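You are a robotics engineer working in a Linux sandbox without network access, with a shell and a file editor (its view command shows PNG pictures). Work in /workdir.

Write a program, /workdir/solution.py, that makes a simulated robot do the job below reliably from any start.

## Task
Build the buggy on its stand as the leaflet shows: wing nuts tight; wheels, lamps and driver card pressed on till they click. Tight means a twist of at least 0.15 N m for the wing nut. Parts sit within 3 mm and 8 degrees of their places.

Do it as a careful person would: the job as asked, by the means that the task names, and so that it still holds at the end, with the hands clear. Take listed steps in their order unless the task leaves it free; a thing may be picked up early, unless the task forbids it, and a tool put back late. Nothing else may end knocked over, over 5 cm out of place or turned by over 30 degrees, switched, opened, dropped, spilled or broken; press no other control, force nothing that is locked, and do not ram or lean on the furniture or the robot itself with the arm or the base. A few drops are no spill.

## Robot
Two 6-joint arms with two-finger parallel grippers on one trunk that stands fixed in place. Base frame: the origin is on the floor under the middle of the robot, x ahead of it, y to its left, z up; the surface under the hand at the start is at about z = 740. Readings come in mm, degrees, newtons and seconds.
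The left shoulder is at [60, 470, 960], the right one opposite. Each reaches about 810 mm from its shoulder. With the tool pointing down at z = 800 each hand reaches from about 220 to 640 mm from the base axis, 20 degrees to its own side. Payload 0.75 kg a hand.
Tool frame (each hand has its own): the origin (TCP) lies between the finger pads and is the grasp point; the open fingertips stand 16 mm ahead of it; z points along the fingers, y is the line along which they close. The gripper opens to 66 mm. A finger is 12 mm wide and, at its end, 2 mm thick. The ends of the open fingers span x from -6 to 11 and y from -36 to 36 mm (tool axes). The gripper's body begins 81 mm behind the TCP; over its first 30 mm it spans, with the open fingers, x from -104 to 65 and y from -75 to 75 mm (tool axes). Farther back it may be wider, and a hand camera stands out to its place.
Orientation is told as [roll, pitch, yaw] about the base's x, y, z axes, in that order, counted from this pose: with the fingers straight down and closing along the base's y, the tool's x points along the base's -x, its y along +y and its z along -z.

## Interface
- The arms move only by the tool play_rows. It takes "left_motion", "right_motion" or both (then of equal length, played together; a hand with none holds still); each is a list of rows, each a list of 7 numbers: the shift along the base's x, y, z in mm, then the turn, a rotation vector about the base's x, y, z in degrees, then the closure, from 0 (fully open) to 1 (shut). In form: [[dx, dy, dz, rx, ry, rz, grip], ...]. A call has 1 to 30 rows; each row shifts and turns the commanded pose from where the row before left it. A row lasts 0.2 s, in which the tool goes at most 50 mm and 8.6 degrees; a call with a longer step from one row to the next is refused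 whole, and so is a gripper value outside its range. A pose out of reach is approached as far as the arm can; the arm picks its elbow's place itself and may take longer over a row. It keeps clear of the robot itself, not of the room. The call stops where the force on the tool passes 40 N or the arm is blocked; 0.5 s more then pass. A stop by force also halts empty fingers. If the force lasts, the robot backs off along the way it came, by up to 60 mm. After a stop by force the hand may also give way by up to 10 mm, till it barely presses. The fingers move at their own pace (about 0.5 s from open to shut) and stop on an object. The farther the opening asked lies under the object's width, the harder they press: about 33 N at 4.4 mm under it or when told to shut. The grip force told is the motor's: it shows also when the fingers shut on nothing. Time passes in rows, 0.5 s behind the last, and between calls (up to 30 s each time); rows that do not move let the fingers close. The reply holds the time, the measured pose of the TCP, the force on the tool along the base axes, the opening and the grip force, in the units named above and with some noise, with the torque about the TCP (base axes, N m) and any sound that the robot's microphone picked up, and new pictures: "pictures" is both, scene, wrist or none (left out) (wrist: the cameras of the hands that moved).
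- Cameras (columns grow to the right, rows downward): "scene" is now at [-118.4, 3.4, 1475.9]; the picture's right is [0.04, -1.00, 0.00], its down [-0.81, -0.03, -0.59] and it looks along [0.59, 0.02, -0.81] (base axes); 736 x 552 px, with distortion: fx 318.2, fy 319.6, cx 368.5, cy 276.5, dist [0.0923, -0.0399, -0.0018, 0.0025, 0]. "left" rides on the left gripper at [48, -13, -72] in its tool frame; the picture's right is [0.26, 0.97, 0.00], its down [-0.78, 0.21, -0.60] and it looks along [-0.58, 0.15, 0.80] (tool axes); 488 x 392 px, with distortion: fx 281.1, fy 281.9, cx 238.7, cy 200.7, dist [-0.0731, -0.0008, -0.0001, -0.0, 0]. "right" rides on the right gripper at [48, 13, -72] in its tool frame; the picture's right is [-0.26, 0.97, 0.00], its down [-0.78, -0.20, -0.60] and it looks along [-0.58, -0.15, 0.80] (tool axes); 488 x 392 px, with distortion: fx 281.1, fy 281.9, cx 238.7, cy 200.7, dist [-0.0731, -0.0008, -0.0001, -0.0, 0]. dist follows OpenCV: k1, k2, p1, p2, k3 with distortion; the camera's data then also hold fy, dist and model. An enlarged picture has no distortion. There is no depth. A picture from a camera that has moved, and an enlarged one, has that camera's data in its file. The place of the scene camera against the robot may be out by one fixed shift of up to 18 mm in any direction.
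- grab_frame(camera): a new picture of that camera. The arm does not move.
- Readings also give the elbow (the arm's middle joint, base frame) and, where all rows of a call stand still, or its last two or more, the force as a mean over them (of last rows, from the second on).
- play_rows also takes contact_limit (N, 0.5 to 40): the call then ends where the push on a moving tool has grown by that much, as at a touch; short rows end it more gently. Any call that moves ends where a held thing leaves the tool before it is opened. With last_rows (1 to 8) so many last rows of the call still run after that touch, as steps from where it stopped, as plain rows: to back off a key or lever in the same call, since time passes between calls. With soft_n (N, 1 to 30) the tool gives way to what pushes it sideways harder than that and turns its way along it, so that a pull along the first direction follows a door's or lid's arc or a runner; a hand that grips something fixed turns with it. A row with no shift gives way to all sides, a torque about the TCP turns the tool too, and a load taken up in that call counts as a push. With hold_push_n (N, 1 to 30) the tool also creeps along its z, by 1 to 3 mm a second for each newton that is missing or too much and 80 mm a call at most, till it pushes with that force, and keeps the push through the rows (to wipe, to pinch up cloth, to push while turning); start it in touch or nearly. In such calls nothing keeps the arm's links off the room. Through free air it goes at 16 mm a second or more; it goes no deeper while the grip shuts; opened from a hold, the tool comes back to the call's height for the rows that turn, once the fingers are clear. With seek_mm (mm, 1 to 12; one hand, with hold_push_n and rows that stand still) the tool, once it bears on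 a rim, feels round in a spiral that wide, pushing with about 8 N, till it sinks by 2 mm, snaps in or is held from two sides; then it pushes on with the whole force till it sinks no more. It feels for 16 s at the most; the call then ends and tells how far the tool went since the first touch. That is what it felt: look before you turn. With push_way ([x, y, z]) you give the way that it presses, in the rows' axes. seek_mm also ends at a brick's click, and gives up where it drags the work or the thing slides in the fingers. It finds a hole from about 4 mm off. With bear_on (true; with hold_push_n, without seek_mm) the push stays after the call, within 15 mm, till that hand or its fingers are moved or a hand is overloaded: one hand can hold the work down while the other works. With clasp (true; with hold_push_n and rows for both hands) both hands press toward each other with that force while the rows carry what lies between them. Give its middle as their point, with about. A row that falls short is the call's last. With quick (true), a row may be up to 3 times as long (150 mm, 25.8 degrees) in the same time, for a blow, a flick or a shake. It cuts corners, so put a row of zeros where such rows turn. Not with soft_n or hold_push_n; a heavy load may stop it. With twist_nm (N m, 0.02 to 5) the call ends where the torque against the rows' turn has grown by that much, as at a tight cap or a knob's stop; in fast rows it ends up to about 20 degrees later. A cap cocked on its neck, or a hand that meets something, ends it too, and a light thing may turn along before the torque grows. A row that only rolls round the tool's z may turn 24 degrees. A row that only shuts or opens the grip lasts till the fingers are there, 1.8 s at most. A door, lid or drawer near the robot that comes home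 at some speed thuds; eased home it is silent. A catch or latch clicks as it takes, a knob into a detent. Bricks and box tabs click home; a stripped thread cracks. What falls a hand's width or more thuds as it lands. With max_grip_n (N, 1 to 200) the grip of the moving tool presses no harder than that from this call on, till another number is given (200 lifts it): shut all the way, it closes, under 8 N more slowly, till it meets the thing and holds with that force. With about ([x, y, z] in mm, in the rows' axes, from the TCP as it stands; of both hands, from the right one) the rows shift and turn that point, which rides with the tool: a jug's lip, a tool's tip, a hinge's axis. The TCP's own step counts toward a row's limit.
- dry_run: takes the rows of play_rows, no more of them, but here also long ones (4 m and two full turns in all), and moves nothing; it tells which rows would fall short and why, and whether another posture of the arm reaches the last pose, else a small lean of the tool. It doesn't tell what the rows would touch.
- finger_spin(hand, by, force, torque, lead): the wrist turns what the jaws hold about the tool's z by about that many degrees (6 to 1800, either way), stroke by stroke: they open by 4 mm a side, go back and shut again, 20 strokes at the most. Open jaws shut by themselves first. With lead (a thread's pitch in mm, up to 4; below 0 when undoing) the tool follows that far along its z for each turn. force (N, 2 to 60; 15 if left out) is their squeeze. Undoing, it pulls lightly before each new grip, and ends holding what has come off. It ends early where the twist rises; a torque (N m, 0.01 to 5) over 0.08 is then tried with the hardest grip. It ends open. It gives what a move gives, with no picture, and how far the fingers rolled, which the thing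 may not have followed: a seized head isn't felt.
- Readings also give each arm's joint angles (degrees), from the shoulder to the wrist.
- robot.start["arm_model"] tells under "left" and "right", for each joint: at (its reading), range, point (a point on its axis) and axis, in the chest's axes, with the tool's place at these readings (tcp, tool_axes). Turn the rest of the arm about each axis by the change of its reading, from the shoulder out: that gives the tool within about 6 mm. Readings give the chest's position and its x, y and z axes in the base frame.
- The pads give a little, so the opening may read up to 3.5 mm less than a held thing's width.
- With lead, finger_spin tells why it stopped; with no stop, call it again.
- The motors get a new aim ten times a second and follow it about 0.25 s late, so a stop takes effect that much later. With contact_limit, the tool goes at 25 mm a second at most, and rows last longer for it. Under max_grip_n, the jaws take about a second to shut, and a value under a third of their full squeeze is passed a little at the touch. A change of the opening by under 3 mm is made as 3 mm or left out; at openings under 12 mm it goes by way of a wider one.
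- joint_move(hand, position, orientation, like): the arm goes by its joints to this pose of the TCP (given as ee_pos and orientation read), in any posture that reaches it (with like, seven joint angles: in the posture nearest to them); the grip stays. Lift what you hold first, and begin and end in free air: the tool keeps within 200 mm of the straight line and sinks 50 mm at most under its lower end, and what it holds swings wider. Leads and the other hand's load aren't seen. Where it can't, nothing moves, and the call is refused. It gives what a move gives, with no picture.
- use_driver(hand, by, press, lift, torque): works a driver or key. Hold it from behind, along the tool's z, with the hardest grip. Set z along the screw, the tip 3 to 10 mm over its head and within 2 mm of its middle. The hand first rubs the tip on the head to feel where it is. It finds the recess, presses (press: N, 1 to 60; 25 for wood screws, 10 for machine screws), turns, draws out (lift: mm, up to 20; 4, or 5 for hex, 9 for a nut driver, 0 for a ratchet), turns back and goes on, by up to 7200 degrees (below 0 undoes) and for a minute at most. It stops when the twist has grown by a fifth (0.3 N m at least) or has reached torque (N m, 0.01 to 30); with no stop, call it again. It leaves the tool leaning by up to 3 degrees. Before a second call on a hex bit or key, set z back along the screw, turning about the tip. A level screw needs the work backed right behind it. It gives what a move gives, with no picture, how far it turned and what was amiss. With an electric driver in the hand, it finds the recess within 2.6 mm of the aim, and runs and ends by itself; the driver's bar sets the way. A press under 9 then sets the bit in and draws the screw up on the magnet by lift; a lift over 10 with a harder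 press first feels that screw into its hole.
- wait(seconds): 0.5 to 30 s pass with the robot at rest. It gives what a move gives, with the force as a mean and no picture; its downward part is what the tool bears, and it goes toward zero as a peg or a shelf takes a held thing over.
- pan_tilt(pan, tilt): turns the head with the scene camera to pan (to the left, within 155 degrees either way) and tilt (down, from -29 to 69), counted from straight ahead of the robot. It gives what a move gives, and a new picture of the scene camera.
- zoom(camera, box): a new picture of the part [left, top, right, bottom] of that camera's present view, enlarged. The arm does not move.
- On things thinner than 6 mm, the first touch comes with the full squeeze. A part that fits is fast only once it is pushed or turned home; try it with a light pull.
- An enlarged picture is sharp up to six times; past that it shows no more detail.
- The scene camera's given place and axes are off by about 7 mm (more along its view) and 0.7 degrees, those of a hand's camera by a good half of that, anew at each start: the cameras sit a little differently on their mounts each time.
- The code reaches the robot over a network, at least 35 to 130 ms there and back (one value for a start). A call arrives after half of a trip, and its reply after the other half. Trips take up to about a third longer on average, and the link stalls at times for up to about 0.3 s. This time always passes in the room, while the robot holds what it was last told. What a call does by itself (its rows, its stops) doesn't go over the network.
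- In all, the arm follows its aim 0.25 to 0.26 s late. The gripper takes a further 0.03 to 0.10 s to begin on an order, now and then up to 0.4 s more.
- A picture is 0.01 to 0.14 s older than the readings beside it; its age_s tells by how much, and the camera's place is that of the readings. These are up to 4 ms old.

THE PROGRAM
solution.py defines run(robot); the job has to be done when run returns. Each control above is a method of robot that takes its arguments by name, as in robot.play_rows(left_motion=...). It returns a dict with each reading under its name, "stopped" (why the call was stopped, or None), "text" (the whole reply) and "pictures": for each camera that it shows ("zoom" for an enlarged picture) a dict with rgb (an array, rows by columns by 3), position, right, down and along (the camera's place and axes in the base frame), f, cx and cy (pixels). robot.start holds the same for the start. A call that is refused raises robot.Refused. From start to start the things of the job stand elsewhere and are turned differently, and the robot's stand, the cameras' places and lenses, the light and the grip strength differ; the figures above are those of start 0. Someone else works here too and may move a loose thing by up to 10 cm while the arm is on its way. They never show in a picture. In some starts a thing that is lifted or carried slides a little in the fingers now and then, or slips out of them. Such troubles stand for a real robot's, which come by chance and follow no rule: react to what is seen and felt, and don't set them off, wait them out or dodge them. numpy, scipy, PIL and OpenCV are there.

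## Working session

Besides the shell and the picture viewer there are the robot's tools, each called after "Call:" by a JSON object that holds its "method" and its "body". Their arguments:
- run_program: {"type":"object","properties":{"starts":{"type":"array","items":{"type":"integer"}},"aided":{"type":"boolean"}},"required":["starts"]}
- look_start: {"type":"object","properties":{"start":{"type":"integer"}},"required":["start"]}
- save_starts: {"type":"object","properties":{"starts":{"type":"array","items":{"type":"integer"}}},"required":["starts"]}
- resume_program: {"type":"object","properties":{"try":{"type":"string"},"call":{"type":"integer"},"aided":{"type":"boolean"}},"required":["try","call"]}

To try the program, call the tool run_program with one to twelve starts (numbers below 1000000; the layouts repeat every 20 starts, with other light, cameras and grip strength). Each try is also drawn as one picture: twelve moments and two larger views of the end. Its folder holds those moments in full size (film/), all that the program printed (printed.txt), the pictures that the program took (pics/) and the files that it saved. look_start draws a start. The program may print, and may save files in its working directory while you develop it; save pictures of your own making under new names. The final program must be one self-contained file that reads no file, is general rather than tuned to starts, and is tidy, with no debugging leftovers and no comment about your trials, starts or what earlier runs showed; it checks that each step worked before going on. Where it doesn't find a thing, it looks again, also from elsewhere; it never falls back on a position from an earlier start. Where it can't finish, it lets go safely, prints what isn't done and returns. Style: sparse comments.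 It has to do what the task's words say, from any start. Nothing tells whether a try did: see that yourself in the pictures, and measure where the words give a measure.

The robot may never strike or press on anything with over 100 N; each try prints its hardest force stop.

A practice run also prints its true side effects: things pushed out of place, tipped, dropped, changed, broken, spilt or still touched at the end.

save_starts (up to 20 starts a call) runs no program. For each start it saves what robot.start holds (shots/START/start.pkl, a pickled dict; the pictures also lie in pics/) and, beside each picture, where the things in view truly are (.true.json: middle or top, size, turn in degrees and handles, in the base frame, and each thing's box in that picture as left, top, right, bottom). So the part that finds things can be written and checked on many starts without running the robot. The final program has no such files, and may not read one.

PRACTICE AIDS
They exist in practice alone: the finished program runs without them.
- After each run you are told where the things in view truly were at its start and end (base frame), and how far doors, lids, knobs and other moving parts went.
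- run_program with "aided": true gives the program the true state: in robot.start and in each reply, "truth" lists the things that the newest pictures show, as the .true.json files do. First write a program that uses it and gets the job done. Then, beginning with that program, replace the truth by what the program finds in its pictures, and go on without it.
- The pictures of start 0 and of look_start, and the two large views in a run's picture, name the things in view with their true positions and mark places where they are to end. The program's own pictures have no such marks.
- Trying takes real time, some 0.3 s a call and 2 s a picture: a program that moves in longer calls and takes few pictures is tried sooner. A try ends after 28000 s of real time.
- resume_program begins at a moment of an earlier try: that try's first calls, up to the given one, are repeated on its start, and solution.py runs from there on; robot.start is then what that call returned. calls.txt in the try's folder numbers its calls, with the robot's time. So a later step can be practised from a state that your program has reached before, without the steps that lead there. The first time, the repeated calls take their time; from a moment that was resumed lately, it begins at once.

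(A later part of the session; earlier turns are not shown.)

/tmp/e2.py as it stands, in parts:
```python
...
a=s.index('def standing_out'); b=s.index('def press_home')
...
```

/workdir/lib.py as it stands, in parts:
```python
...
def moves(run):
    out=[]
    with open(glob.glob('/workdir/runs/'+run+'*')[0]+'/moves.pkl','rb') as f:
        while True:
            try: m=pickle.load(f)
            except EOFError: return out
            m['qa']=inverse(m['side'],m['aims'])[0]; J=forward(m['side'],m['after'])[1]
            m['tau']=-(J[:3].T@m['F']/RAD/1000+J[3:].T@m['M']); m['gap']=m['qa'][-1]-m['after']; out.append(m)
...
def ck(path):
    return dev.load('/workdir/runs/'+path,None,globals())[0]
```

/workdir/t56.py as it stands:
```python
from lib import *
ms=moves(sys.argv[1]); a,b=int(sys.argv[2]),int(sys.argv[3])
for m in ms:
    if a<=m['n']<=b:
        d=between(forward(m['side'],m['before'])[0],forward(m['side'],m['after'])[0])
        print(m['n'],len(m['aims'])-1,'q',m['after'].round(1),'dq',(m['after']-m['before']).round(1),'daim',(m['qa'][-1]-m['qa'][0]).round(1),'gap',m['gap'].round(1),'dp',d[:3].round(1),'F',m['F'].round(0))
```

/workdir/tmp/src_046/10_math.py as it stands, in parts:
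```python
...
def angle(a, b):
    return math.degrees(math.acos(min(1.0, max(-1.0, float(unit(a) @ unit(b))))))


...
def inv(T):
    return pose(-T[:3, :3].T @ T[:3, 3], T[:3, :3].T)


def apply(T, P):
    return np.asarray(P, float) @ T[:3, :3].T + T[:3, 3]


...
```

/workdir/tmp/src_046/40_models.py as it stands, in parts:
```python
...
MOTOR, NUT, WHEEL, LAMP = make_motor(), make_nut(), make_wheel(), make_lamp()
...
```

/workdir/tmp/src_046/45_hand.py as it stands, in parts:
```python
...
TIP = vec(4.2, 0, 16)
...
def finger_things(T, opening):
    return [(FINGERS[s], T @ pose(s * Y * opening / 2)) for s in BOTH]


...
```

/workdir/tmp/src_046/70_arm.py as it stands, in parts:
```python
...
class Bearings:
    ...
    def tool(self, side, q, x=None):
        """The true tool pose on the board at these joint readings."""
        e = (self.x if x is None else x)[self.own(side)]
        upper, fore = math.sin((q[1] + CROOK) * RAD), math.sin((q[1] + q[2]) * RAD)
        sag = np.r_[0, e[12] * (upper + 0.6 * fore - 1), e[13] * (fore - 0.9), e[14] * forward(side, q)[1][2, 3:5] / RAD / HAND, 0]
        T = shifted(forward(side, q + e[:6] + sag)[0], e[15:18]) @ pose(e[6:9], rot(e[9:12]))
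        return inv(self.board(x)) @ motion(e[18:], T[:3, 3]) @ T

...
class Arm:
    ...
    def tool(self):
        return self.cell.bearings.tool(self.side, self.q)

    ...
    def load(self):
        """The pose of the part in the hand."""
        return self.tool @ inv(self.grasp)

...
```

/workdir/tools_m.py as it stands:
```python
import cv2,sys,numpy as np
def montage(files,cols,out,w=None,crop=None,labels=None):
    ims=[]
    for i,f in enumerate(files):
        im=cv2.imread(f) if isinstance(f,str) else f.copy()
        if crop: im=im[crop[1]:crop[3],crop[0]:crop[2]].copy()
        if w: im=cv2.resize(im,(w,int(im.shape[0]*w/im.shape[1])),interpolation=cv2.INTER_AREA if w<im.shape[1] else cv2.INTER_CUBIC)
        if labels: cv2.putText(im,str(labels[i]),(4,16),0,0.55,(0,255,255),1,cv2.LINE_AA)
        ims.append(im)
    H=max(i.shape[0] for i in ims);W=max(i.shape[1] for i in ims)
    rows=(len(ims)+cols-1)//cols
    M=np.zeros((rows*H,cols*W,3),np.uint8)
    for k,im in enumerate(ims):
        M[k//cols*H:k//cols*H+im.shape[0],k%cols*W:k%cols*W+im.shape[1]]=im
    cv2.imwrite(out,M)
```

View /workdir/runs/046_start56/film.png

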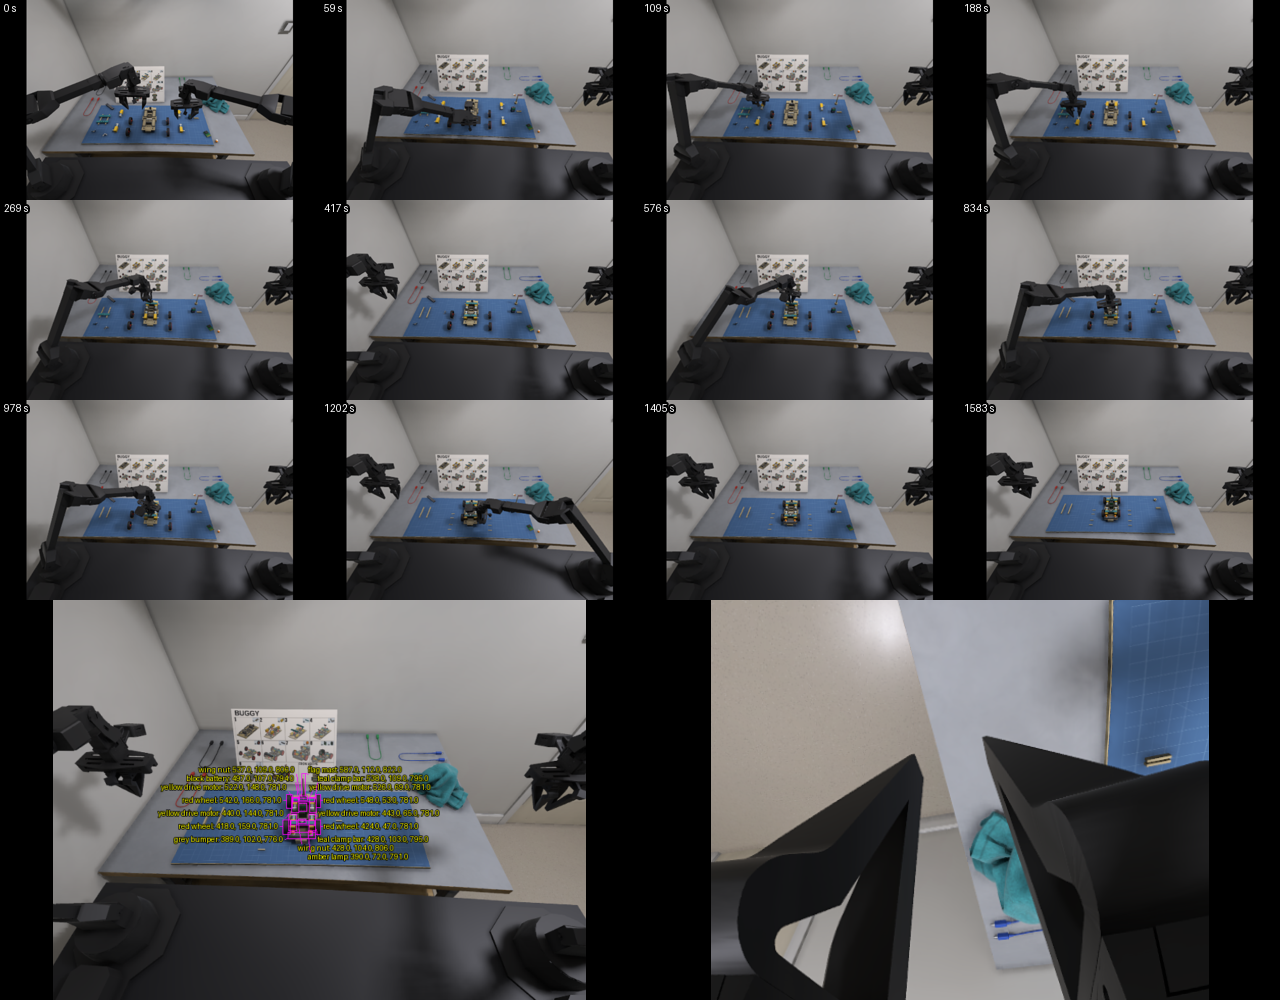

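```bash
cd /workdir; awk '$1>=945 && $1<=1000' runs/046_start56/log.txt | grep -vE " (look|key|load|chassis|part) " | cut -c1-170; grep SOUND runs/046_start56/log.txt; grep -E "ENTERED|CHECKPOINT" runs/046_start83/log.txt | tail -8
```

```text
949 1367s pinch off [-0.0 0.4 -0.8 0.1 0.2 0.1]
950 1368s width 12.90 14.00
955 1378s    seen aside [1.6 4.0 0.0] h [19.6] turn [3.4 -3.3 -0.0] F [-2.8 3.5 3.0]
956 1379s    glide aside [-3.7 1.2 0.0] h [2.1] turn [0.4 0.3 0.2] F [-4.0 4.0 4.5]
957 1379s    seen aside [-3.5 0.7 0.0] h [2.1] turn [0.7 1.0 -0.0] F [-4.0 4.0 4.5]
958 1380s    stroke aside [-0.2 -2.5 0.0] h [0.4] turn [0.4 0.8 -0.3] F [-7.3 7.1 10.3]
959 1382s    glide aside [-1.3 -0.4 0.0] h [5.0] turn [-0.1 -0.2 -0.1] F [-3.0 3.2 2.8]
960 1382s    creep aside [-1.5 1.4 0.0] h [-0.0] turn [0.3 0.1 -0.1] F [-4.2 4.7 5.7]
961 1383s    stroke aside [0.9 -0.8 0.0] h [-2.5] turn [0.1 -0.0 -0.2] F [-4.2 2.9 5.3]
962 1383s    seen aside [1.2 0.0 0.0] h [-2.6] turn [-1.0 -1.9 -0.0] F [-4.2 2.9 5.3]
964 1384s    seen aside [1.0 -0.4 0.0] h [-5.7] turn [0.7 1.6 0.0] F [-6.6 7.3 7.8]
964 1384s ENTERED right lamp 1
964 1384s CHECKPOINT entered real 2784
965 1385s push 3 gone [-0.0 -0.1 -0.2] F [-5.2 6.6 9.6]
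966 1386s push 6 gone [0.1 -0.4 -0.4] F [-4.2 4.0 13.3]
967 1387s push 9 gone [0.1 -0.4 -0.5] F [-4.3 5.1 15.7]
968 1388s push 12 gone [0.1 -0.3 -0.8] F [-2.8 2.7 17.3]
969 1388s push 15 gone [-0.1 -0.4 -0.8] F [-2.0 0.8 21.6]
970 1389s push 18 gone [-0.1 -0.5 -0.9] F [-1.8 0.3 25.2]
971 1390s push 21 gone [-0.1 -0.4 -1.0] F [-0.7 1.3 25.9]
972 1391s SOUND ['snap']
972 1391s push 24 gone [-0.0 -0.4 -1.3] F [-0.6 2.3 27.3]
973 1392s SOUND ['pop']
974 1394s SOUND ['snap']
975 1395s CHECKPOINT in right lamp real 2818
976 1395s PLACED right lamp [0.3 -0.9 -0.8 0.2 -0.4 0.1] out -0.72 0.95 59.21
976 1395s leg driver card right 15.51 False lean 5.89 open 46 [0.0 0.0 1.0]
983 1410s pinch off [0.1 -0.2 0.9 -0.1 0.2 0.1]
984 1412s width 28.90 30
992 1421s leg driver card left 7.78 True lean 37.26 open 46 [0.0 0.0 1.0]
684 1053s SOUND ['snap']
756 1127s SOUND ['snap']
804 1175s SOUND ['snap']
845 1216s SOUND ['snap']
915 1309s SOUND ['snap']
972 1391s SOUND ['snap']
973 1392s SOUND ['pop']
974 1394s SOUND ['snap']
1019 1455s SOUND ['snap']
866 1294s CHECKPOINT entered real 2463
871 1299s CHECKPOINT in driver card real 2475
940 1375s ENTERED battery 16
940 1375s CHECKPOINT entered real 2613
942 1378s CHECKPOINT in battery real 2617
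968 1416s ENTERED flag mast 0
968 1416s CHECKPOINT entered real 2679
970 1420s CHECKPOINT in flag mast real 2687
```

```bash
cd /workdir; awk '$1>=215 && $1<=345' runs/046_start56/log.txt | grep -vE " (look|key|chassis) " | awk '!($3=="part" && seen[$1]++>1)' | cut -c1-150 | head -90
```

```text
215 299s PLACED front clamp bar [0.2 -0.0 0.7 -0.1 -1.8 0.1] out 0.80 0.77 285.18
215 299s leg wing nut left 10.19 False lean 2.38 open 44.00 [0.0 0.0 1.0]
217 305s part wing nut [0.2 0.3 -1.7 0.4 6.0 3.1] 0.84 102.52 0 False 1.14
219 306s part wing nut [-0.4 0.2 -0.1 -0.9 6.8 1.0] 0.85 116.74 0 False 1.15
222 309s pinch off [0.7 0.0 -0.7 0.0 -0.1 0.3]
223 310s width 27.00 28.00
225 312s load [-0.0 0.2 0.7 -1.1 1.6 1.1] 0.74 140.74 0.98
227 317s load [-0.3 0.3 -0.3 0.4 -3.2 -0.3] 0.76 136.74 1.12
231 322s part wing nut [0.2 4.3 -0.4 2.5 0.6 0.2] 0.79 114.93 0 True 1.09
231 322s leg wing nut left 3.63 True lean 27.46 open 44.00 [0.0 0.0 1.0]
233 325s part wing nut [-0.1 0.5 0.8 -6.1 -0.9 -0.9] 0.70 119.79 0 True 1.00
233 325s part wing nut [-0.1 -0.5 1.8 -23.6 -0.9 -1.4] 0.86 113.80 0.15 False 1.16
233 325s leg wing nut left 12.00 False lean 13.16 open 44.00 [0.0 0.0 1.0]
235 329s part wing nut [-0.1 0.2 -0.2 2.3 0.7 -0.2] 0.82 108.40 0 False 1.12
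237 330s part wing nut [0.1 0.0 0.2 -1.6 -0.4 0.3] 0.84 136.04 0 True 1.14
239 332s pinch off [-0.0 0.9 -0.4 -0.1 0.1 -0.1]
240 334s width 27.00 28.00
242 335s load [-0.3 0.4 0.0 -1.2 0.5 0.9] 0.77 136.80 0.66
244 338s load [-0.1 -0.0 0.2 0.1 -2.3 0.1] 0.73 128.86 0.73
248 344s part wing nut [-0.2 3.8 -0.3 1.9 1.4 0.2] 0.79 115.05 0 True 1.09
248 344s leg wing nut left 3.93 True lean 28.12 open 44.00 [0.0 0.0 1.0]
250 347s part wing nut [0.1 0.5 0.7 -5.2 -0.5 -0.2] 0.70 120.26 0 True 1.00
250 347s part wing nut [-0.1 0.4 2.0 -14.1 0.9 -1.3] 0.75 122.50 0.03 True 1.05
250 347s leg wing nut left 12.23 False lean 12.84 open 44.00 [0.0 0.0 1.0]
252 351s part wing nut [-0.1 0.1 -0.1 0.8 1.2 -1.0] 0.84 107.76 0 True 1.14
254 352s part wing nut [-0.1 0.1 0.1 -0.5 -1.7 0.5] 0.85 124.93 0 True 1.15
256 354s pinch off [0.3 0.2 -0.0 0.1 -0.1 -0.0]
257 356s width 26.60 28.00
259 357s load [-0.9 0.4 -1.4 -2.5 1.1 0.7] 0.76 130.10 1.92
261 360s load [0.0 0.0 0.1 -0.3 0.9 0.0] 0.75 128.74 0.31
265 365s part wing nut [-0.9 3.9 0.1 -1.8 1.5 0.1] 0.82 117.05 0 True 1.12
265 365s leg wing nut left 4.94 True lean 31.43 open 44.00 [0.0 0.0 1.0]
267 369s part wing nut [-0.1 0.3 0.7 -4.5 -2.8 -0.2] 0.70 113.79 0 True 1.00
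267 369s part wing nut [-0.3 0.1 1.5 -10.4 -3.4 -1.5] 0.75 119.03 0.03 True 1.05
267 369s leg wing nut left 11.13 False lean 5.78 open 44.00 [0.0 0.0 1.0]
269 373s part wing nut [-0.0 0.3 1.4 -11.7 -2.2 0.7] 0.89 103.06 0 False 1.19
271 375s part wing nut [0.1 0.4 0.3 -2.5 -1.6 0.7] 0.84 126.69 0 True 1.14
275 379s pinch off [1.0 -0.1 0.1 -0.0 0.1 0.5]
276 380s width 26.60 28.00
278 381s load [-1.0 0.3 -0.2 -2.4 1.0 1.2] 0.73 129.74 1.35
280 384s load [0.3 -0.1 1.3 0.7 15.4 -0.4] 0.68 136.09 4.82
280 384s load [-0.4 0.0 2.0 0.4 20.5 -0.5] 0.71 127.44 6.49
284 390s part wing nut [-0.5 4.5 0.7 -5.6 0.7 -0.4] 0.80 110.93 0 True 1.10
284 390s leg wing nut left 6.11 True lean 35.65 open 44.00 [0.0 0.0 1.0]
286 392s part wing nut [0.2 -2.1 -0.3 -11.4 -0.6 0.0] 0.82 100.56 0 False 1.12
286 392s leg wing nut left 12.17 False lean 2.07 open 44.00 [0.0 0.0 1.0]
288 396s part wing nut [-0.1 1.7 1.0 -4.5 -0.1 0.2] 0.92 105.59 0 False 1.22
290 398s part wing nut [0.2 -0.1 0.4 -3.3 -1.3 1.0] 0.84 125.58 0 True 1.14
292 400s pinch off [-0.1 0.5 0.5 -0.0 0.1 -0.1]
293 401s width 27.00 28.00
295 403s load [-1.0 0.4 -0.6 -0.8 -1.6 0.8] 0.76 138.80 1.35
297 406s load [0.5 -0.0 0.4 0.6 -1.1 -0.5] 0.78 133.33 0.75
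301 410s part wing nut [-0.3 4.2 -0.4 2.7 0.6 1.0] 0.79 113.05 0 True 1.09
301 410s TROUBLE the wing nut cannot be held as its seat demands
307 417s survey [('wheel', 0.78), ('wheel', 0.76), ('wheel', 0.74), ('wheel', 0.69), ('_', 0.47), ('driver card', 0.82), ('_', 0.48), ('lamp', 0.77), 
307 417s leg wing nut left 10.55 False lean 3.32 open 44.00 [0.0 0.0 1.0]
309 430s part wing nut [-0.2 -0.3 -0.1 0.6 -0.5 -0.8] 0.92 96.06 0 True 1.22
311 432s part wing nut [-0.1 0.1 0.3 -2.4 -1.0 -0.4] 0.85 116.59 0 True 1.15
313 434s pinch off [0.5 -0.0 0.9 0.1 -0.3 -0.2]
314 435s width 27.00 28.00
316 436s load [-1.0 0.1 -0.5 -2.2 0.9 0.6] 0.77 123.98 1.39
318 442s load [-0.1 0.0 0.3 -0.1 -1.4 -0.1] 0.75 130.11 0.52
322 446s part wing nut [-2.8 -1.5 -0.6 -1.0 4.3 1.2] 0.70 105.99 0 True 1.00
322 446s part wing nut [-2.5 -2.0 1.9 7.6 -11.0 -1.3] 0.79 101.46 0.03 True 1.09
322 446s leg wing nut left 10.50 False lean 6.44 open 44.00 [0.0 0.0 1.0]
324 451s part wing nut [-0.3 -0.1 0.6 2.5 -3.4 0.9] 0.87 101.06 0 True 1.17
326 452s part wing nut [-0.2 0.1 0.1 0.2 -1.0 -0.1] 0.76 135.16 0 True 1.06
331 456s pinch off [-1.2 0.4 -0.6 0.0 0.2 -0.1]
332 458s width 27.00 28.00
334 459s load [-1.4 0.5 0.2 -0.2 -0.6 0.3] 0.72 134.33 1.55
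336 464s load [0.1 -0.1 0.1 -0.3 -1.0 0.4] 0.73 136.86 0.42
340 469s part wing nut [-0.9 4.1 -0.2 0.9 0.4 1.0] 0.80 113.99 0 True 1.10
340 469s leg wing nut left 3.90 True lean 28.99 open 44.00 [0.0 0.0 1.0]
342 473s part wing nut [-0.3 0.0 1.2 -8.5 -1.5 -1.5] 0.72 117.74 0 True 1.02
342 473s part wing nut [-0.0 -0.3 2.0 -22.0 -5.6 -1.0] 0.85 120.27 0.15 False 1.15
342 473s leg wing nut left 12.21 False lean 13.24 open 44.00 [0.0 0.0 1.0]
344 476s part wing nut [-0.4 0.5 0.5 1.2 -0.7 -0.1] 0.83 107.35 0 False 1.13
```

```bash
cd /workdir; grep -H "SOUND" runs/*/log.txt | grep -v "'snap'\]" | cut -c1-100 | awk -F'SOUND' '{print $2}' | sort | uniq -c; grep -H "SOUND.*pop" runs/*/log.txt | head -20; ./r t56.py 046_start56 970 975; ./r - <<'EOF'
from lib import *
for r in sorted(glob.glob('/workdir/runs/04[56]*')+glob.glob('/workdir/runs/03[89]*')):
    P=[]
    for f in sorted(glob.glob(r+'/dbg/*_part.pkl')+glob.glob(r+'/dbg/*_held.pkl')):
        d=pickle.load(open(f,'rb'))
        if d['movers'] and d['movers'][0][0]=='NUT.shape': P.append(('%d' if 'part' in f else '[%d]')%angle(d['movers'][0][1][:3,2],Z))
    print(r[-11:],' '.join(P))
EOF
```

```text
      1  ['pop']
      3  ['thud']
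runs/046_start56/log.txt:973 1392s SOUND ['pop']
970 1 q [  56.4   30.   125.  -163.1   28.    -2.7] dq [-0.  -0.  -0.1  0.1 -0.3 -0.1] daim [-0.   0.3  0.2  0.  -0.8  0. ] gap [-0.3  2.   1.1  0.4 -3.2  0.1] dp [-0.  -0.1 -0.1] F [-2.  0. 25.]
971 1 q [  56.3   29.9  124.9 -163.3   27.5   -2.5] dq [-0.1 -0.1 -0.1 -0.2 -0.5  0.2] daim [-0.   0.3  0.2  0.  -0.8  0. ] gap [-0.3  2.5  1.4  0.7 -3.4 -0.1] dp [ 0. -0.  0.] F [-1.  1. 26.]
972 1 q [  56.3   29.8  124.6 -162.7   26.5   -3.2] dq [ 0.  -0.2 -0.3  0.6 -1.  -0.7] daim [-0.   0.3  0.2  0.  -0.6  0. ] gap [-0.3  3.   1.9  0.1 -3.   0.6] dp [ 0.   0.  -0.1] F [-1.  2. 27.]
973 2 q [  56.7   30.3  125.2 -162.3   29.2   -2.9] dq [0.4 0.5 0.5 0.3 2.7 0.4] daim [ 0.2 -2.6 -1.7 -0.2  6.  -0. ] gap [-0.5 -0.1 -0.4 -0.5  0.2  0.2] dp [-0.  -0.3  0.2] F [-3.  4.  7.]
974 1 q [  56.8   30.3  125.1 -162.2   29.3   -3. ] dq [ 0.1 -0.  -0.1  0.1  0.1 -0.2] daim [-0.  0.  0. -0.  0.  0.] gap [-0.6 -0.1 -0.3 -0.6  0.2  0.4] dp [-0.1 -1.1  0.8] F [-1.  0.  1.]
975 5 q [  56.7   24.5  126.  -159.5   24.4   -6.2] dq [-0.1 -5.8  1.   2.8 -4.8 -3.2] daim [ 0.4 -7.   1.   3.6 -4.9 -4. ] gap [-0.1 -1.4 -0.3  0.3  0.1 -0.5] dp [-1.2  1.8 29.8] F [ 3. -3. -6.]
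038_start40 81 81 [91] 91 90 91 [90] 90 91 [90]
038_start42 88 87 [86] 87 89 90 [90] 88 87 [85] 88 89 90 [91]
038_start51 87 85 [87] 87 90 91 [92] 112 112 113 [111] 88 85 86 [85]
038_start78 103 95 [89] 92 91 91 [91] 88 86 [85] 87 94 92 [91]
039_start43 91 91 [91] 87 87 [87] 86 89 90 [91]
039_start44 108 103 [100] 98 106 111 114 [116] 87 117 116 117 [118] 88 117 116 117 [114] 91 119 118 116 [115] 85 115 116 [115] 84 98 110 113 [116] 87 117 115 117 [115] 93 91 91 [90] 90 91 [91]
039_start45 92 91 [92] 103 98 [95] 91 119 122 120 [116] 90 119 122 119 [117] 88 118 119 118 [116] 88 118 112 111 112 [112] 89 84 91 [92]
039_start48 90 91 [90] 90 91 [91]
045_start50 90 91 91 [90]
045_start52 91 91 [90] 90 89 [89] 90 90 91 [91]
045_start54 92 89 [90] 93 91 91 [91] 90 84 86 [86] 88 91 91 [91]
045_start63 
046_start55 91 91 [90] 110 108 [111] 111 111 113 [112] 90 91 91 [90]
046_start56 1 101 94 [93] 87 118 115 117 [117] 88 117 117 117 [116] 91 103 114 117 [116] 95 107 111 114 [116] 87 114 116 [116] 111 115 116 [116] 88 118 117 118 [115] 90 119 116 117 [115] 90 91 91 [91] 1 2 [1]
046_start70 92 92 [91] 90 91 [90]
046_start83 91 91 [91] 88 87 [87] 87 90 90 [90]
```

```bash
cd /workdir; sed -n 1,75p src/50_find.py; awk '$1>=872 && $1<=940' runs/046_start83/log.txt | grep -vE " (look|key|chassis|part|load) " | cut -c1-130 | head -75
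```

```text
# ---------------------------------------------------------------- finding things

def tones(rgb):
    return np.log(np.asarray(rgb, np.float32) + np.float32(BLACK)) @ TONE.T.astype(np.float32)


def mosaic(pics):
    """One view from enlarged pictures that the same camera took without moving."""
    f = max(p['f'] for p in pics)
    spans = [(f / p['f'], vec(p['cx'], p['cy']), vec(*p['rgb'].shape[1::-1])) for p in pics]
    centre = np.max([c * k for k, c, _ in spans], 0)
    size = tuple(int(n) for n in centre + np.max([(wh - c) * k for k, c, wh in spans], 0))
    rgb, valid = np.zeros(size[::-1] + (3,), np.uint8), np.zeros(size[::-1], np.uint8)
    for p, (k, c, _) in zip(pics, spans):
        A = np.c_[np.eye(2) * k, centre - c * k]
        here = cv2.warpAffine(np.ones(p['rgb'].shape[:2], np.uint8), A, size, flags=cv2.INTER_NEAREST) > 0
        rgb[here] = cv2.warpAffine(np.ascontiguousarray(p['rgb']), A, size, borderMode=cv2.BORDER_REPLICATE)[here]
        valid[here] = 1
    view = View(dict(pics[0], rgb=rgb, f=f, cx=centre[0], cy=centre[1]))
    view.valid = valid
    return view


def mat_pose(view):
    """The board's pose in the frame of the view, from the largest blue patch; None if there is no such patch."""
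    tone = tones(view.smooth)
    blue = (tone[..., 1] < -0.2) & (np.abs(tone[..., 2]) < 0.25 * -tone[..., 1])
    blue = cv2.morphologyEx(blue.astype(np.uint8), cv2.MORPH_OPEN, np.ones((3, 3), np.uint8))
    outlines = cv2.findContours(blue, cv2.RETR_EXTERNAL, cv2.CHAIN_APPROX_SIMPLE)[0]
    if not outlines:
        return None
    P = view.on_level(max(outlines, key=cv2.contourArea)[:, 0].astype(float), MAT_HEIGHT)
    centre, size, yaw = cv2.minAreaRect(P[:, :2].astype(np.float32))
    if np.abs(np.sort(size) / (2 * MAT) - 1).max() > 0.15:
        return None
    return pose((*centre, MAT_HEIGHT), rot(Z * ((yaw + (90 if size[0] > size[1] else 0) + 90) % 180 - 90)))


def heights(things, xy, sign=1):
    """The level of the things' top (or, with sign -1, underside) at these places."""
    eye = vec(*xy.mean(0), sign * 1e6)
    rays = np.c_[xy, np.zeros(len(xy))] - eye
    rays /= np.linalg.norm(rays, axis=1)[:, None]
    return eye[2] + rays[:, 2] * cast(things, eye, rays)[0]


def lying(kind, rest, at, yaw):
    return pose(at, about_z(yaw)) @ kind.rests[rest]


def settle(kind, T, things):
    """The pose in which a part let go near T comes to lie on the things, and whether it lies on one level."""
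    centre = apply(T, kind.shape.solids[0].centre)
    rest = max(kind.rests, key=lambda R: R[2, :3] @ T[2, :3])
    up = T[:3, :3] @ rest[2, :3]
    T = motion(np.r_[0, 0, 0, unit(np.cross(up, Z)) * angle(up, Z)], centre) @ T
    T = shifted(T, -Z * apply(T, kind.shape.points)[:, 2].min())
    if kind is MAST and T[2, 2] > 0.9:
        return T, True
    t = np.arange(-kind.shape.radius, kind.shape.radius, 1.5)
    xy = np.stack(np.meshgrid(t, t), -1).reshape(-1, 2) + apply(T, kind.shape.centre)[:2]
    under = heights([(kind.shape, T)], xy, -1)
    inner = cv2.erode((under < 1e3).reshape(len(t), -1).astype(np.uint8), np.ones((3, 3), np.uint8)).ravel() > 0
    xy, inner, under = xy[under < 1e3], inner[under < 1e3], under[under < 1e3]
    floor = np.maximum(heights([t for t in things if t[0] not in (MAST.shape, *FINGERS.values())], xy), TABLE_Z)
    rise, arms, low = floor - under, xy - centre[:2], floor[inner & (under < 1.5)]
    # What its very rim overlaps is taken to stand beside it.
    if len(low) and np.ptp(low) < 0.5 and rise[inner].max() < low.max() + 0.1:
        return shifted(T, Z * low.max()), True
    best = linprog([1, 0, 0], -np.c_[np.ones(len(xy)), arms], -rise, bounds=[(None, None), (-0.3, 0.3), (-0.3, 0.3)]).x
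    return motion(np.r_[0, 0, best[0], best[2] / RAD, -best[1] / RAD, 0], centre * (1, 1, 0)) @ T, False


def leeway(kind, level, shift, turn):
    """How a part at rest may differ from its pose."""
872 1299s PLACED driver card [-0.7 0.2 0.3 0.2 0.6 0.4] out 0.35 0.82 119.37
872 1299s leg battery right 2.19 True lean 44.98 open 33.40 [0.0 0.0 1.0]
879 1315s pinch off [-0.2 0.6 0.2 0.1 -0.0 -0.2]
880 1316s width 16.40 17.40
884 1322s    seen aside [-10.2 3.7 0.0] h [18.8 19.1] turn [-0.6 1.0 1.4] F [-10.1 -9.4 2.7]
885 1324s    glide aside [0.7 -3.3 0.0] h [4.1 4.2] turn [-0.3 -0.2 -0.2] F [-10.9 -11.2 2.2]
886 1324s    seen aside [1.3 -3.3 0.0] h [4.3 4.4] turn [-0.1 -0.3 -0.4] F [-10.9 -11.2 2.2]
887 1325s    creep aside [0.4 -1.5 0.0] h [0.5 0.5] turn [-0.1 -0.0 -0.4] F [-10.2 -9.9 3.3]
888 1326s    stroke aside [1.4 0.4 0.0] h [-0.2 -0.3] turn [0.3 -0.1 -0.6] F [-10.2 -10.2 4.7]
889 1327s    glide aside [-0.5 -1.2 0.0] h [3.3 3.3] turn [0.2 -0.0 -0.0] F [-9.9 -9.0 3.7]
890 1328s    creep aside [-0.3 -1.3 0.0] h [0.9 0.8] turn [0.1 0.0 0.0] F [-11.3 -9.8 2.5]
891 1329s    stroke aside [0.7 0.5 0.0] h [-0.1 -0.2] turn [0.4 -0.1 -0.1] F [-10.0 -10.2 5.4]
892 1331s    glide aside [-1.4 -1.7 0.0] h [2.9 2.9] turn [0.2 0.3 -0.2] F [-9.4 -7.2 3.8]
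893 1332s    creep aside [-0.4 -0.4 0.0] h [1.6 1.4] turn [0.3 0.3 -0.1] F [-11.5 -10.9 3.4]
894 1332s    stroke aside [0.8 1.2 0.0] h [-0.1 -0.3] turn [0.5 0.2 -0.2] F [-10.9 -9.5 4.7]
895 1334s    glide aside [-0.2 -2.6 0.0] h [2.3 2.2] turn [0.2 0.1 0.3] F [-10.4 -9.2 4.2]
896 1334s    seen aside [-0.0 -2.7 0.0] h [1.8 1.8] turn [0.1 -0.1 0.2] F [-10.4 -9.2 4.2]
897 1335s    stroke aside [2.0 -1.7 0.0] h [-0.4 -0.4] turn [-0.1 -0.6 0.2] F [-10.6 -10.5 4.7]
898 1336s    glide aside [-1.1 0.2 0.0] h [3.8 3.8] turn [-0.0 -0.1 1.1] F [-12.4 -10.2 2.3]
899 1337s    creep aside [-1.8 0.0 0.0] h [0.5 0.5] turn [-0.1 0.2 1.1] F [-10.6 -9.4 3.2]
900 1339s    glide aside [0.4 -3.7 0.0] h [3.5 3.5] turn [0.1 -0.1 0.8] F [-6.7 -5.9 2.4]
901 1339s    creep aside [0.3 -3.0 0.0] h [0.6 0.6] turn [-0.0 0.0 0.8] F [-11.7 -11.1 3.4]
902 1340s    stroke aside [0.7 -1.6 0.0] h [-0.7 -0.7] turn [0.1 -0.1 0.6] F [-10.3 -9.5 3.0]
903 1342s    glide aside [-2.4 -1.0 0.0] h [4.0 4.0] turn [0.1 -0.1 -1.6] F [-10.7 -9.8 2.6]
904 1342s    seen aside [-2.3 -1.1 0.0] h [4.0 4.1] turn [-0.3 -0.1 -1.8] F [-10.7 -9.8 2.6]
905 1343s    creep aside [-1.2 -0.3 0.0] h [0.8 1.0] turn [-0.3 -0.1 -1.8] F [-12.1 -10.0 2.5]
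906 1344s    stroke aside [0.3 0.5 0.0] h [-1.2 -1.0] turn [-0.3 -0.2 -1.9] F [-11.8 -10.0 4.8]
907 1345s    glide aside [-5.4 0.4 0.0] h [5.0 5.1] turn [-0.2 0.2 1.3] F [-11.3 -8.8 4.0]
908 1346s    creep aside [-0.2 -1.0 0.0] h [1.1 1.1] turn [-0.1 0.1 1.0] F [-11.9 -8.8 3.6]
909 1347s    stroke aside [0.4 0.1 0.0] h [-0.5 -0.5] turn [0.0 -0.0 1.2] F [-10.7 -8.3 5.4]
910 1348s    glide aside [-2.3 0.1 0.0] h [3.5 3.5] turn [0.0 -0.1 2.6] F [-12.5 -9.1 2.9]
911 1349s    creep aside [0.4 1.7 0.0] h [0.8 0.7] turn [0.1 -0.2 2.7] F [-12.3 -10.9 2.2]
912 1350s    stroke aside [0.9 1.9 0.0] h [-0.4 -0.5] turn [0.2 -0.1 2.7] F [-11.7 -9.6 5.1]
913 1352s    glide aside [-3.0 0.7 0.0] h [3.7 3.8] turn [-0.3 -0.3 6.7] F [-12.7 -10.5 2.7]
914 1352s    seen aside [-2.9 0.6 0.0] h [4.0 4.0] turn [0.0 -0.3 6.9] F [-12.7 -10.5 2.7]
915 1353s    creep aside [-2.7 -0.0 0.0] h [0.1 0.0] turn [0.1 -0.3 7.1] F [-12.4 -9.4 2.1]
916 1354s    stroke aside [-0.7 2.3 0.0] h [-0.2 -0.4] turn [0.4 -0.5 7.1] F [-12.3 -10.2 4.4]
917 1355s    glide aside [-1.2 0.4 0.0] h [1.1 1.1] turn [0.0 0.2 -1.9] F [-0.1 0.8 0.3]
918 1356s    stroke aside [0.1 1.3 0.0] h [-0.3 -0.3] turn [0.1 0.1 -1.9] F [-10.4 -8.6 2.9]
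919 1357s    glide aside [-1.2 -1.2 0.0] h [4.7 4.7] turn [0.1 -0.1 1.0] F [-12.2 -9.4 2.3]
920 1358s    creep aside [0.9 1.0 0.0] h [1.2 1.1] turn [0.2 -0.1 1.2] F [-12.5 -10.9 1.6]
921 1359s    stroke aside [0.9 1.1 0.0] h [-0.5 -0.6] turn [0.2 0.0 1.1] F [-11.4 -10.2 5.0]
922 1360s    glide aside [2.8 -3.2 0.0] h [6.1 5.9] turn [0.3 -0.5 -0.8] F [-3.7 -4.0 2.2]
923 1360s    seen aside [3.3 -3.1 0.0] h [6.1 6.0] turn [0.3 -0.9 -0.9] F [-3.7 -4.0 2.2]
924 1361s    creep aside [0.7 -3.1 0.0] h [-0.0 0.1] turn [-0.1 -0.5 -0.6] F [-9.8 -9.2 3.7]
925 1362s    stroke aside [1.1 -2.0 0.0] h [0.1 0.1] turn [0.1 -0.6 -0.7] F [-9.1 -8.5 3.8]
926 1364s    glide aside [2.9 -2.6 0.0] h [6.3 6.1] turn [0.4 -0.2 -2.4] F [-1.9 -2.7 2.0]
927 1364s    creep aside [-0.8 -0.6 0.0] h [1.2 1.1] turn [0.3 0.3 -2.2] F [-8.0 -8.6 4.0]
928 1365s    stroke aside [0.5 1.5 0.0] h [-0.3 -0.5] turn [0.6 0.2 -2.2] F [-10.1 -10.2 6.0]
929 1367s    glide aside [-2.4 -2.0 0.0] h [3.2 3.3] turn [-0.1 0.1 2.0] F [-11.1 -10.2 3.4]
930 1368s    creep aside [-2.3 -0.0 0.0] h [1.3 1.3] turn [0.1 0.3 2.3] F [-12.1 -11.1 2.7]
931 1369s    glide aside [-0.2 -4.3 0.0] h [5.3 5.3] turn [0.0 -0.1 2.9] F [-11.2 -11.1 2.5]
932 1369s    seen aside [-0.3 -4.5 0.0] h [5.0 5.1] turn [-0.3 0.2 3.4] F [-11.2 -11.1 2.5]
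933 1370s    creep aside [-0.2 -4.7 0.0] h [0.5 0.7] turn [-0.5 0.4 3.2] F [-10.1 -8.7 3.3]
934 1371s    stroke aside [1.2 -1.9 0.0] h [-0.3 -0.2] turn [-0.2 0.2 3.2] F [-10.8 -10.9 5.4]
935 1372s    glide aside [1.4 -0.5 0.0] h [4.4 4.3] turn [0.2 -0.3 1.5] F [-3.1 -4.0 0.9]
936 1373s    creep aside [-0.4 -1.4 0.0] h [1.9 1.9] turn [-0.1 -0.1 1.8] F [-8.8 -9.3 3.1]
937 1374s    stroke aside [-1.6 -0.0 0.0] h [-4.3 -4.2] turn [-0.2 0.2 1.7] F [-11.1 -10.0 3.5]
938 1374s    seen aside [-1.3 0.0 0.0] h [-4.3 -4.3] turn [0.0 -0.1 1.2] F [-11.1 -10.0 3.5]
940 1375s    seen aside [-0.7 0.5 0.0] h [-9.6 -10.0] turn [0.9 -0.1 0.8] F [-14.2 -11.2 6.6]
940 1375s ENTERED battery 16
940 1375s CHECKPOINT entered real 2613
```

```bash
cd /workdir; cat > t90.py <<'EOF'
# nut set-downs: how deep did the hand go?
from lib import *
for run in ('046_start56','046_start55','046_start83','045_start52','045_start54','039_start44','039_start45'):
    d=glob.glob('/workdir/runs/'+run+'*')[0]; M=moves(run)
    cks=sorted(int(f.split('_')[-1][:-4]) for f in glob.glob(d+'/ck_*'))
    S=[(int(os.path.basename(f)[:4]),f[-8:-4],pickle.load(open(f,'rb'))) for f in sorted(glob.glob(d+'/dbg/*_part.pkl')+glob.glob(d+'/dbg/*_held.pkl'))]
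    S=[s for s in S if s[2]['movers'] and s[2]['movers'][0][0]=='NUT.shape']
    for i,(n,tag,s) in enumerate(S[:-2]):
        if tag!='held' or S[i+1][0]>n+9: continue
        c=ck(run+'/ck_%d.pkl'%min(cks,key=lambda k:abs(k-n))); m0=[m for m in M if m['n']<=n][-1]; a=c.arms[m0['side']<0]
        G=inv(s['T']@inv(a.mount))@s['movers'][0][1]
        n1,_,s1=S[i+1]; ms=[m for m in M if n<m['n']<=n1 and m['side']==a.side]
        fix=s1['T']@inv(a.mount)@inv(c.bearings.tool(a.side,ms[-1]['after']))
        out=[]
        for m in ms[-3:-1]:
            T=fix@c.bearings.tool(a.side,m['after']); N=T@G
            out.append('tilt %3.0f low %5.1f finger %4.1f lean %2.0f'%(angle(N[:3,2],Z),apply(N,NUT.shape.points)[:,2].min(),min(apply(U,sh.points)[:,2].min() for sh,U in finger_things(T,28)),angle(T[:3,2],-Z)))
        print(run,n,'from %3.0f'%angle(s['movers'][0][1][:3,2],Z),' | '.join(out),'-> %3.0f'%angle(S[i+2][2]['movers'][0][1][:3,2],Z), 'pinch',apply(inv(G),TIP).round(1))
EOF
./r t90.py
```

```text
046_start56 225 from  94 tilt  87 low  -0.6 finger  3.5 lean 17 | tilt  87 low  -0.7 finger  3.5 lean 16 -> 118 pinch [ 0.1 -0.7  9.9]
046_start56 242 from 117 tilt  88 low   0.5 finger  4.6 lean 17 | tilt  88 low   0.1 finger  4.2 lean 17 -> 118 pinch [ 0.4 -0.5 12. ]
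046_start56 259 from 116 tilt  91 low   0.4 finger  2.6 lean 13 | tilt  91 low   0.6 finger  2.7 lean 13 -> 103 pinch [ 0.5 -1.8 12.1]
046_start56 278 from 117 tilt 105 low   3.0 finger  6.4 lean  2 | tilt 105 low   3.1 finger  6.4 lean  2 -> 107 pinch [ 0.3 -0.7 11.3]
046_start56 295 from 116 tilt  89 low   1.2 finger  5.3 lean 17 | tilt  89 low   1.2 finger  5.4 lean 18 -> 115 pinch [ 0.4 -0.3 12. ]
046_start56 316 from 116 tilt  88 low   0.6 finger  4.3 lean 23 | tilt  89 low   0.4 finger  4.1 lean 23 -> 115 pinch [ 0.2  0.1 11.5]
046_start56 334 from 116 tilt  89 low   0.3 finger  4.6 lean 17 | tilt  89 low   0.5 finger  4.8 lean 17 -> 118 pinch [ 0.6 -0.3 13. ]
046_start56 350 from 116 tilt  89 low   1.8 finger  6.8 lean 14 | tilt  88 low   1.9 finger  7.1 lean 14 -> 119 pinch [ 0.3  0.4 10.9]
046_start56 367 from 116 tilt  91 low   1.0 finger  4.0 lean 12 | tilt  91 low   1.2 finger  4.2 lean 13 ->  91 pinch [ 0.4 -1.5 11.5]
046_start55 372 from 111 tilt  98 low   0.9 finger  3.3 lean 17 | tilt  98 low   0.8 finger  3.2 lean 17 -> 111 pinch [ 0.1 -1.3 10. ]
046_start55 388 from 113 tilt  87 low  -0.3 finger  3.3 lean 25 | tilt  87 low  -0.4 finger  3.2 lean 25 ->  91 pinch [ 0.2 -0.7 11.4]
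046_start83 380 from  87 tilt  92 low   0.0 finger  5.2 lean  2 | tilt  92 low  -0.1 finger  5.1 lean  2 ->  90 pinch [-0.1  0.   9.6]
045_start52 343 from  90 tilt  89 low  -0.8 finger  5.1 lean  1 | tilt  89 low  -1.3 finger  4.6 lean  1 ->  90 pinch [ 0.2  0.2 10.9]
045_start54 298 from  90 tilt  89 low  -0.5 finger  4.5 lean  2 | tilt  89 low  -0.7 finger  4.3 lean  2 ->  92 pinch [ 0.1 -0.5 12.3]
045_start54 468 from  86 tilt  91 low  -1.3 finger  2.6 lean  9 | tilt  91 low  -1.6 finger  2.3 lean  9 ->  91 pinch [-0.2 -0.7 10.8]
039_start44 210 from 100 tilt  93 low   0.3 finger  4.7 lean  9 | tilt  93 low  -0.1 finger  4.3 lean  9 -> 106 pinch [ 0.5  0.1 11.4]
039_start44 227 from 117 tilt  87 low  -0.3 finger  3.6 lean 19 | tilt  87 low  -0.4 finger  3.5 lean 19 -> 117 pinch [ 0.3 -0.7 11.9]
039_start44 246 from 118 tilt  87 low  -0.1 finger  4.0 lean 18 | tilt  88 low  -0.1 finger  4.0 lean 18 -> 118 pinch [ 0.3 -0.  11.5]
039_start44 263 from 115 tilt  87 low  -0.4 finger  3.5 lean 15 | tilt  87 low  -1.6 finger  2.3 lean 15 -> 119 pinch [ 0.4 -0.6 11.8]
039_start44 280 from 115 tilt  89 low  -0.8 finger  1.3 lean 22 | tilt  89 low  -0.4 finger  1.6 lean 22 -> 116 pinch [ 0.3 -1.4 12.3]
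039_start44 303 from 116 tilt  90 low   0.6 finger  3.9 lean 23 | tilt  90 low   0.4 finger  3.8 lean 23 ->  99 pinch [ 0.3 -0.5 11.9]
039_start44 321 from 117 tilt  89 low   0.2 finger  3.8 lean 20 | tilt  89 low   0.2 finger  3.7 lean 19 -> 118 pinch [ 0.3 -0.8 11.4]
039_start44 339 from 116 tilt  87 low   0.3 finger  4.2 lean 17 | tilt  87 low   0.5 finger  4.4 lean 17 ->  91 pinch [ 0.3 -0.7 11.3]
039_start45 337 from  95 tilt  91 low  -0.6 finger  4.2 lean 11 | tilt  91 low  -1.9 finger  2.9 lean 11 -> 119 pinch [ 0.1 -0.  10.3]
039_start45 354 from 117 tilt  90 low   0.9 finger  4.6 lean 12 | tilt  90 low   0.8 finger  4.5 lean 12 -> 119 pinch [ 0.3 -0.9 12.5]
039_start45 372 from 118 tilt  90 low  -0.1 finger  4.5 lean 13 | tilt  90 low  -0.9 finger  3.7 lean 13 -> 119 pinch [ 0.2 -0.1 10.8]
039_start45 389 from 116 tilt  87 low  -0.3 finger  4.4 lean 16 | tilt  87 low  -1.7 finger  3.0 lean 16 -> 118 pinch [ 0.2 -0.  12. ]
039_start45 411 from 112 tilt  89 low  -0.4 finger  1.3 lean 24 | tilt  89 low   0.0 finger  1.7 lean 24 ->  84 pinch [-0.3 -2.1 11.1]
```

```bash
cd /workdir; cat > t91.py <<'EOF'
from lib import *
d=glob.glob('/workdir/runs/'+sys.argv[1]+'*')[0]; sel=[int(a) for a in sys.argv[2:]]
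fs=sorted(glob.glob(d+'/pics/*_zoom.png'),key=lambda f:int(os.path.basename(f).split('_')[0]))
ns=[int(l.split()[0]) for l in open(d+'/calls.txt') if l.split()[-1]=='zoom'][-len(fs):]
pic=dict(zip(ns,fs)); ims=[]
for n in sel:
    im=cv2.imread(pic[n]); h,w=im.shape[:2]; ims.append(cv2.resize(im[int(h*.15):int(h*.65),int(w*.25):int(w*.7)],(440,392),interpolation=cv2.INTER_CUBIC))
montage(ims,4,'/workdir/tmp/a.png',labels=[str(n) for n in sel])
EOF
./r t91.py 046_start56 237 242 244 248 250 365 367 369
```

```text
Traceback (most recent call last):
  File "/workdir/t91.py", line 7, in <module>
    im=cv2.imread(pic[n]); h,w=im.shape[:2]; ims.append(cv2.resize(im[int(h*.15):int(h*.65),int(w*.25):int(w*.7)],(440,392),interpolation=cv2.INTER_CUBIC))
                  ~~~^^^
KeyError: 365
```

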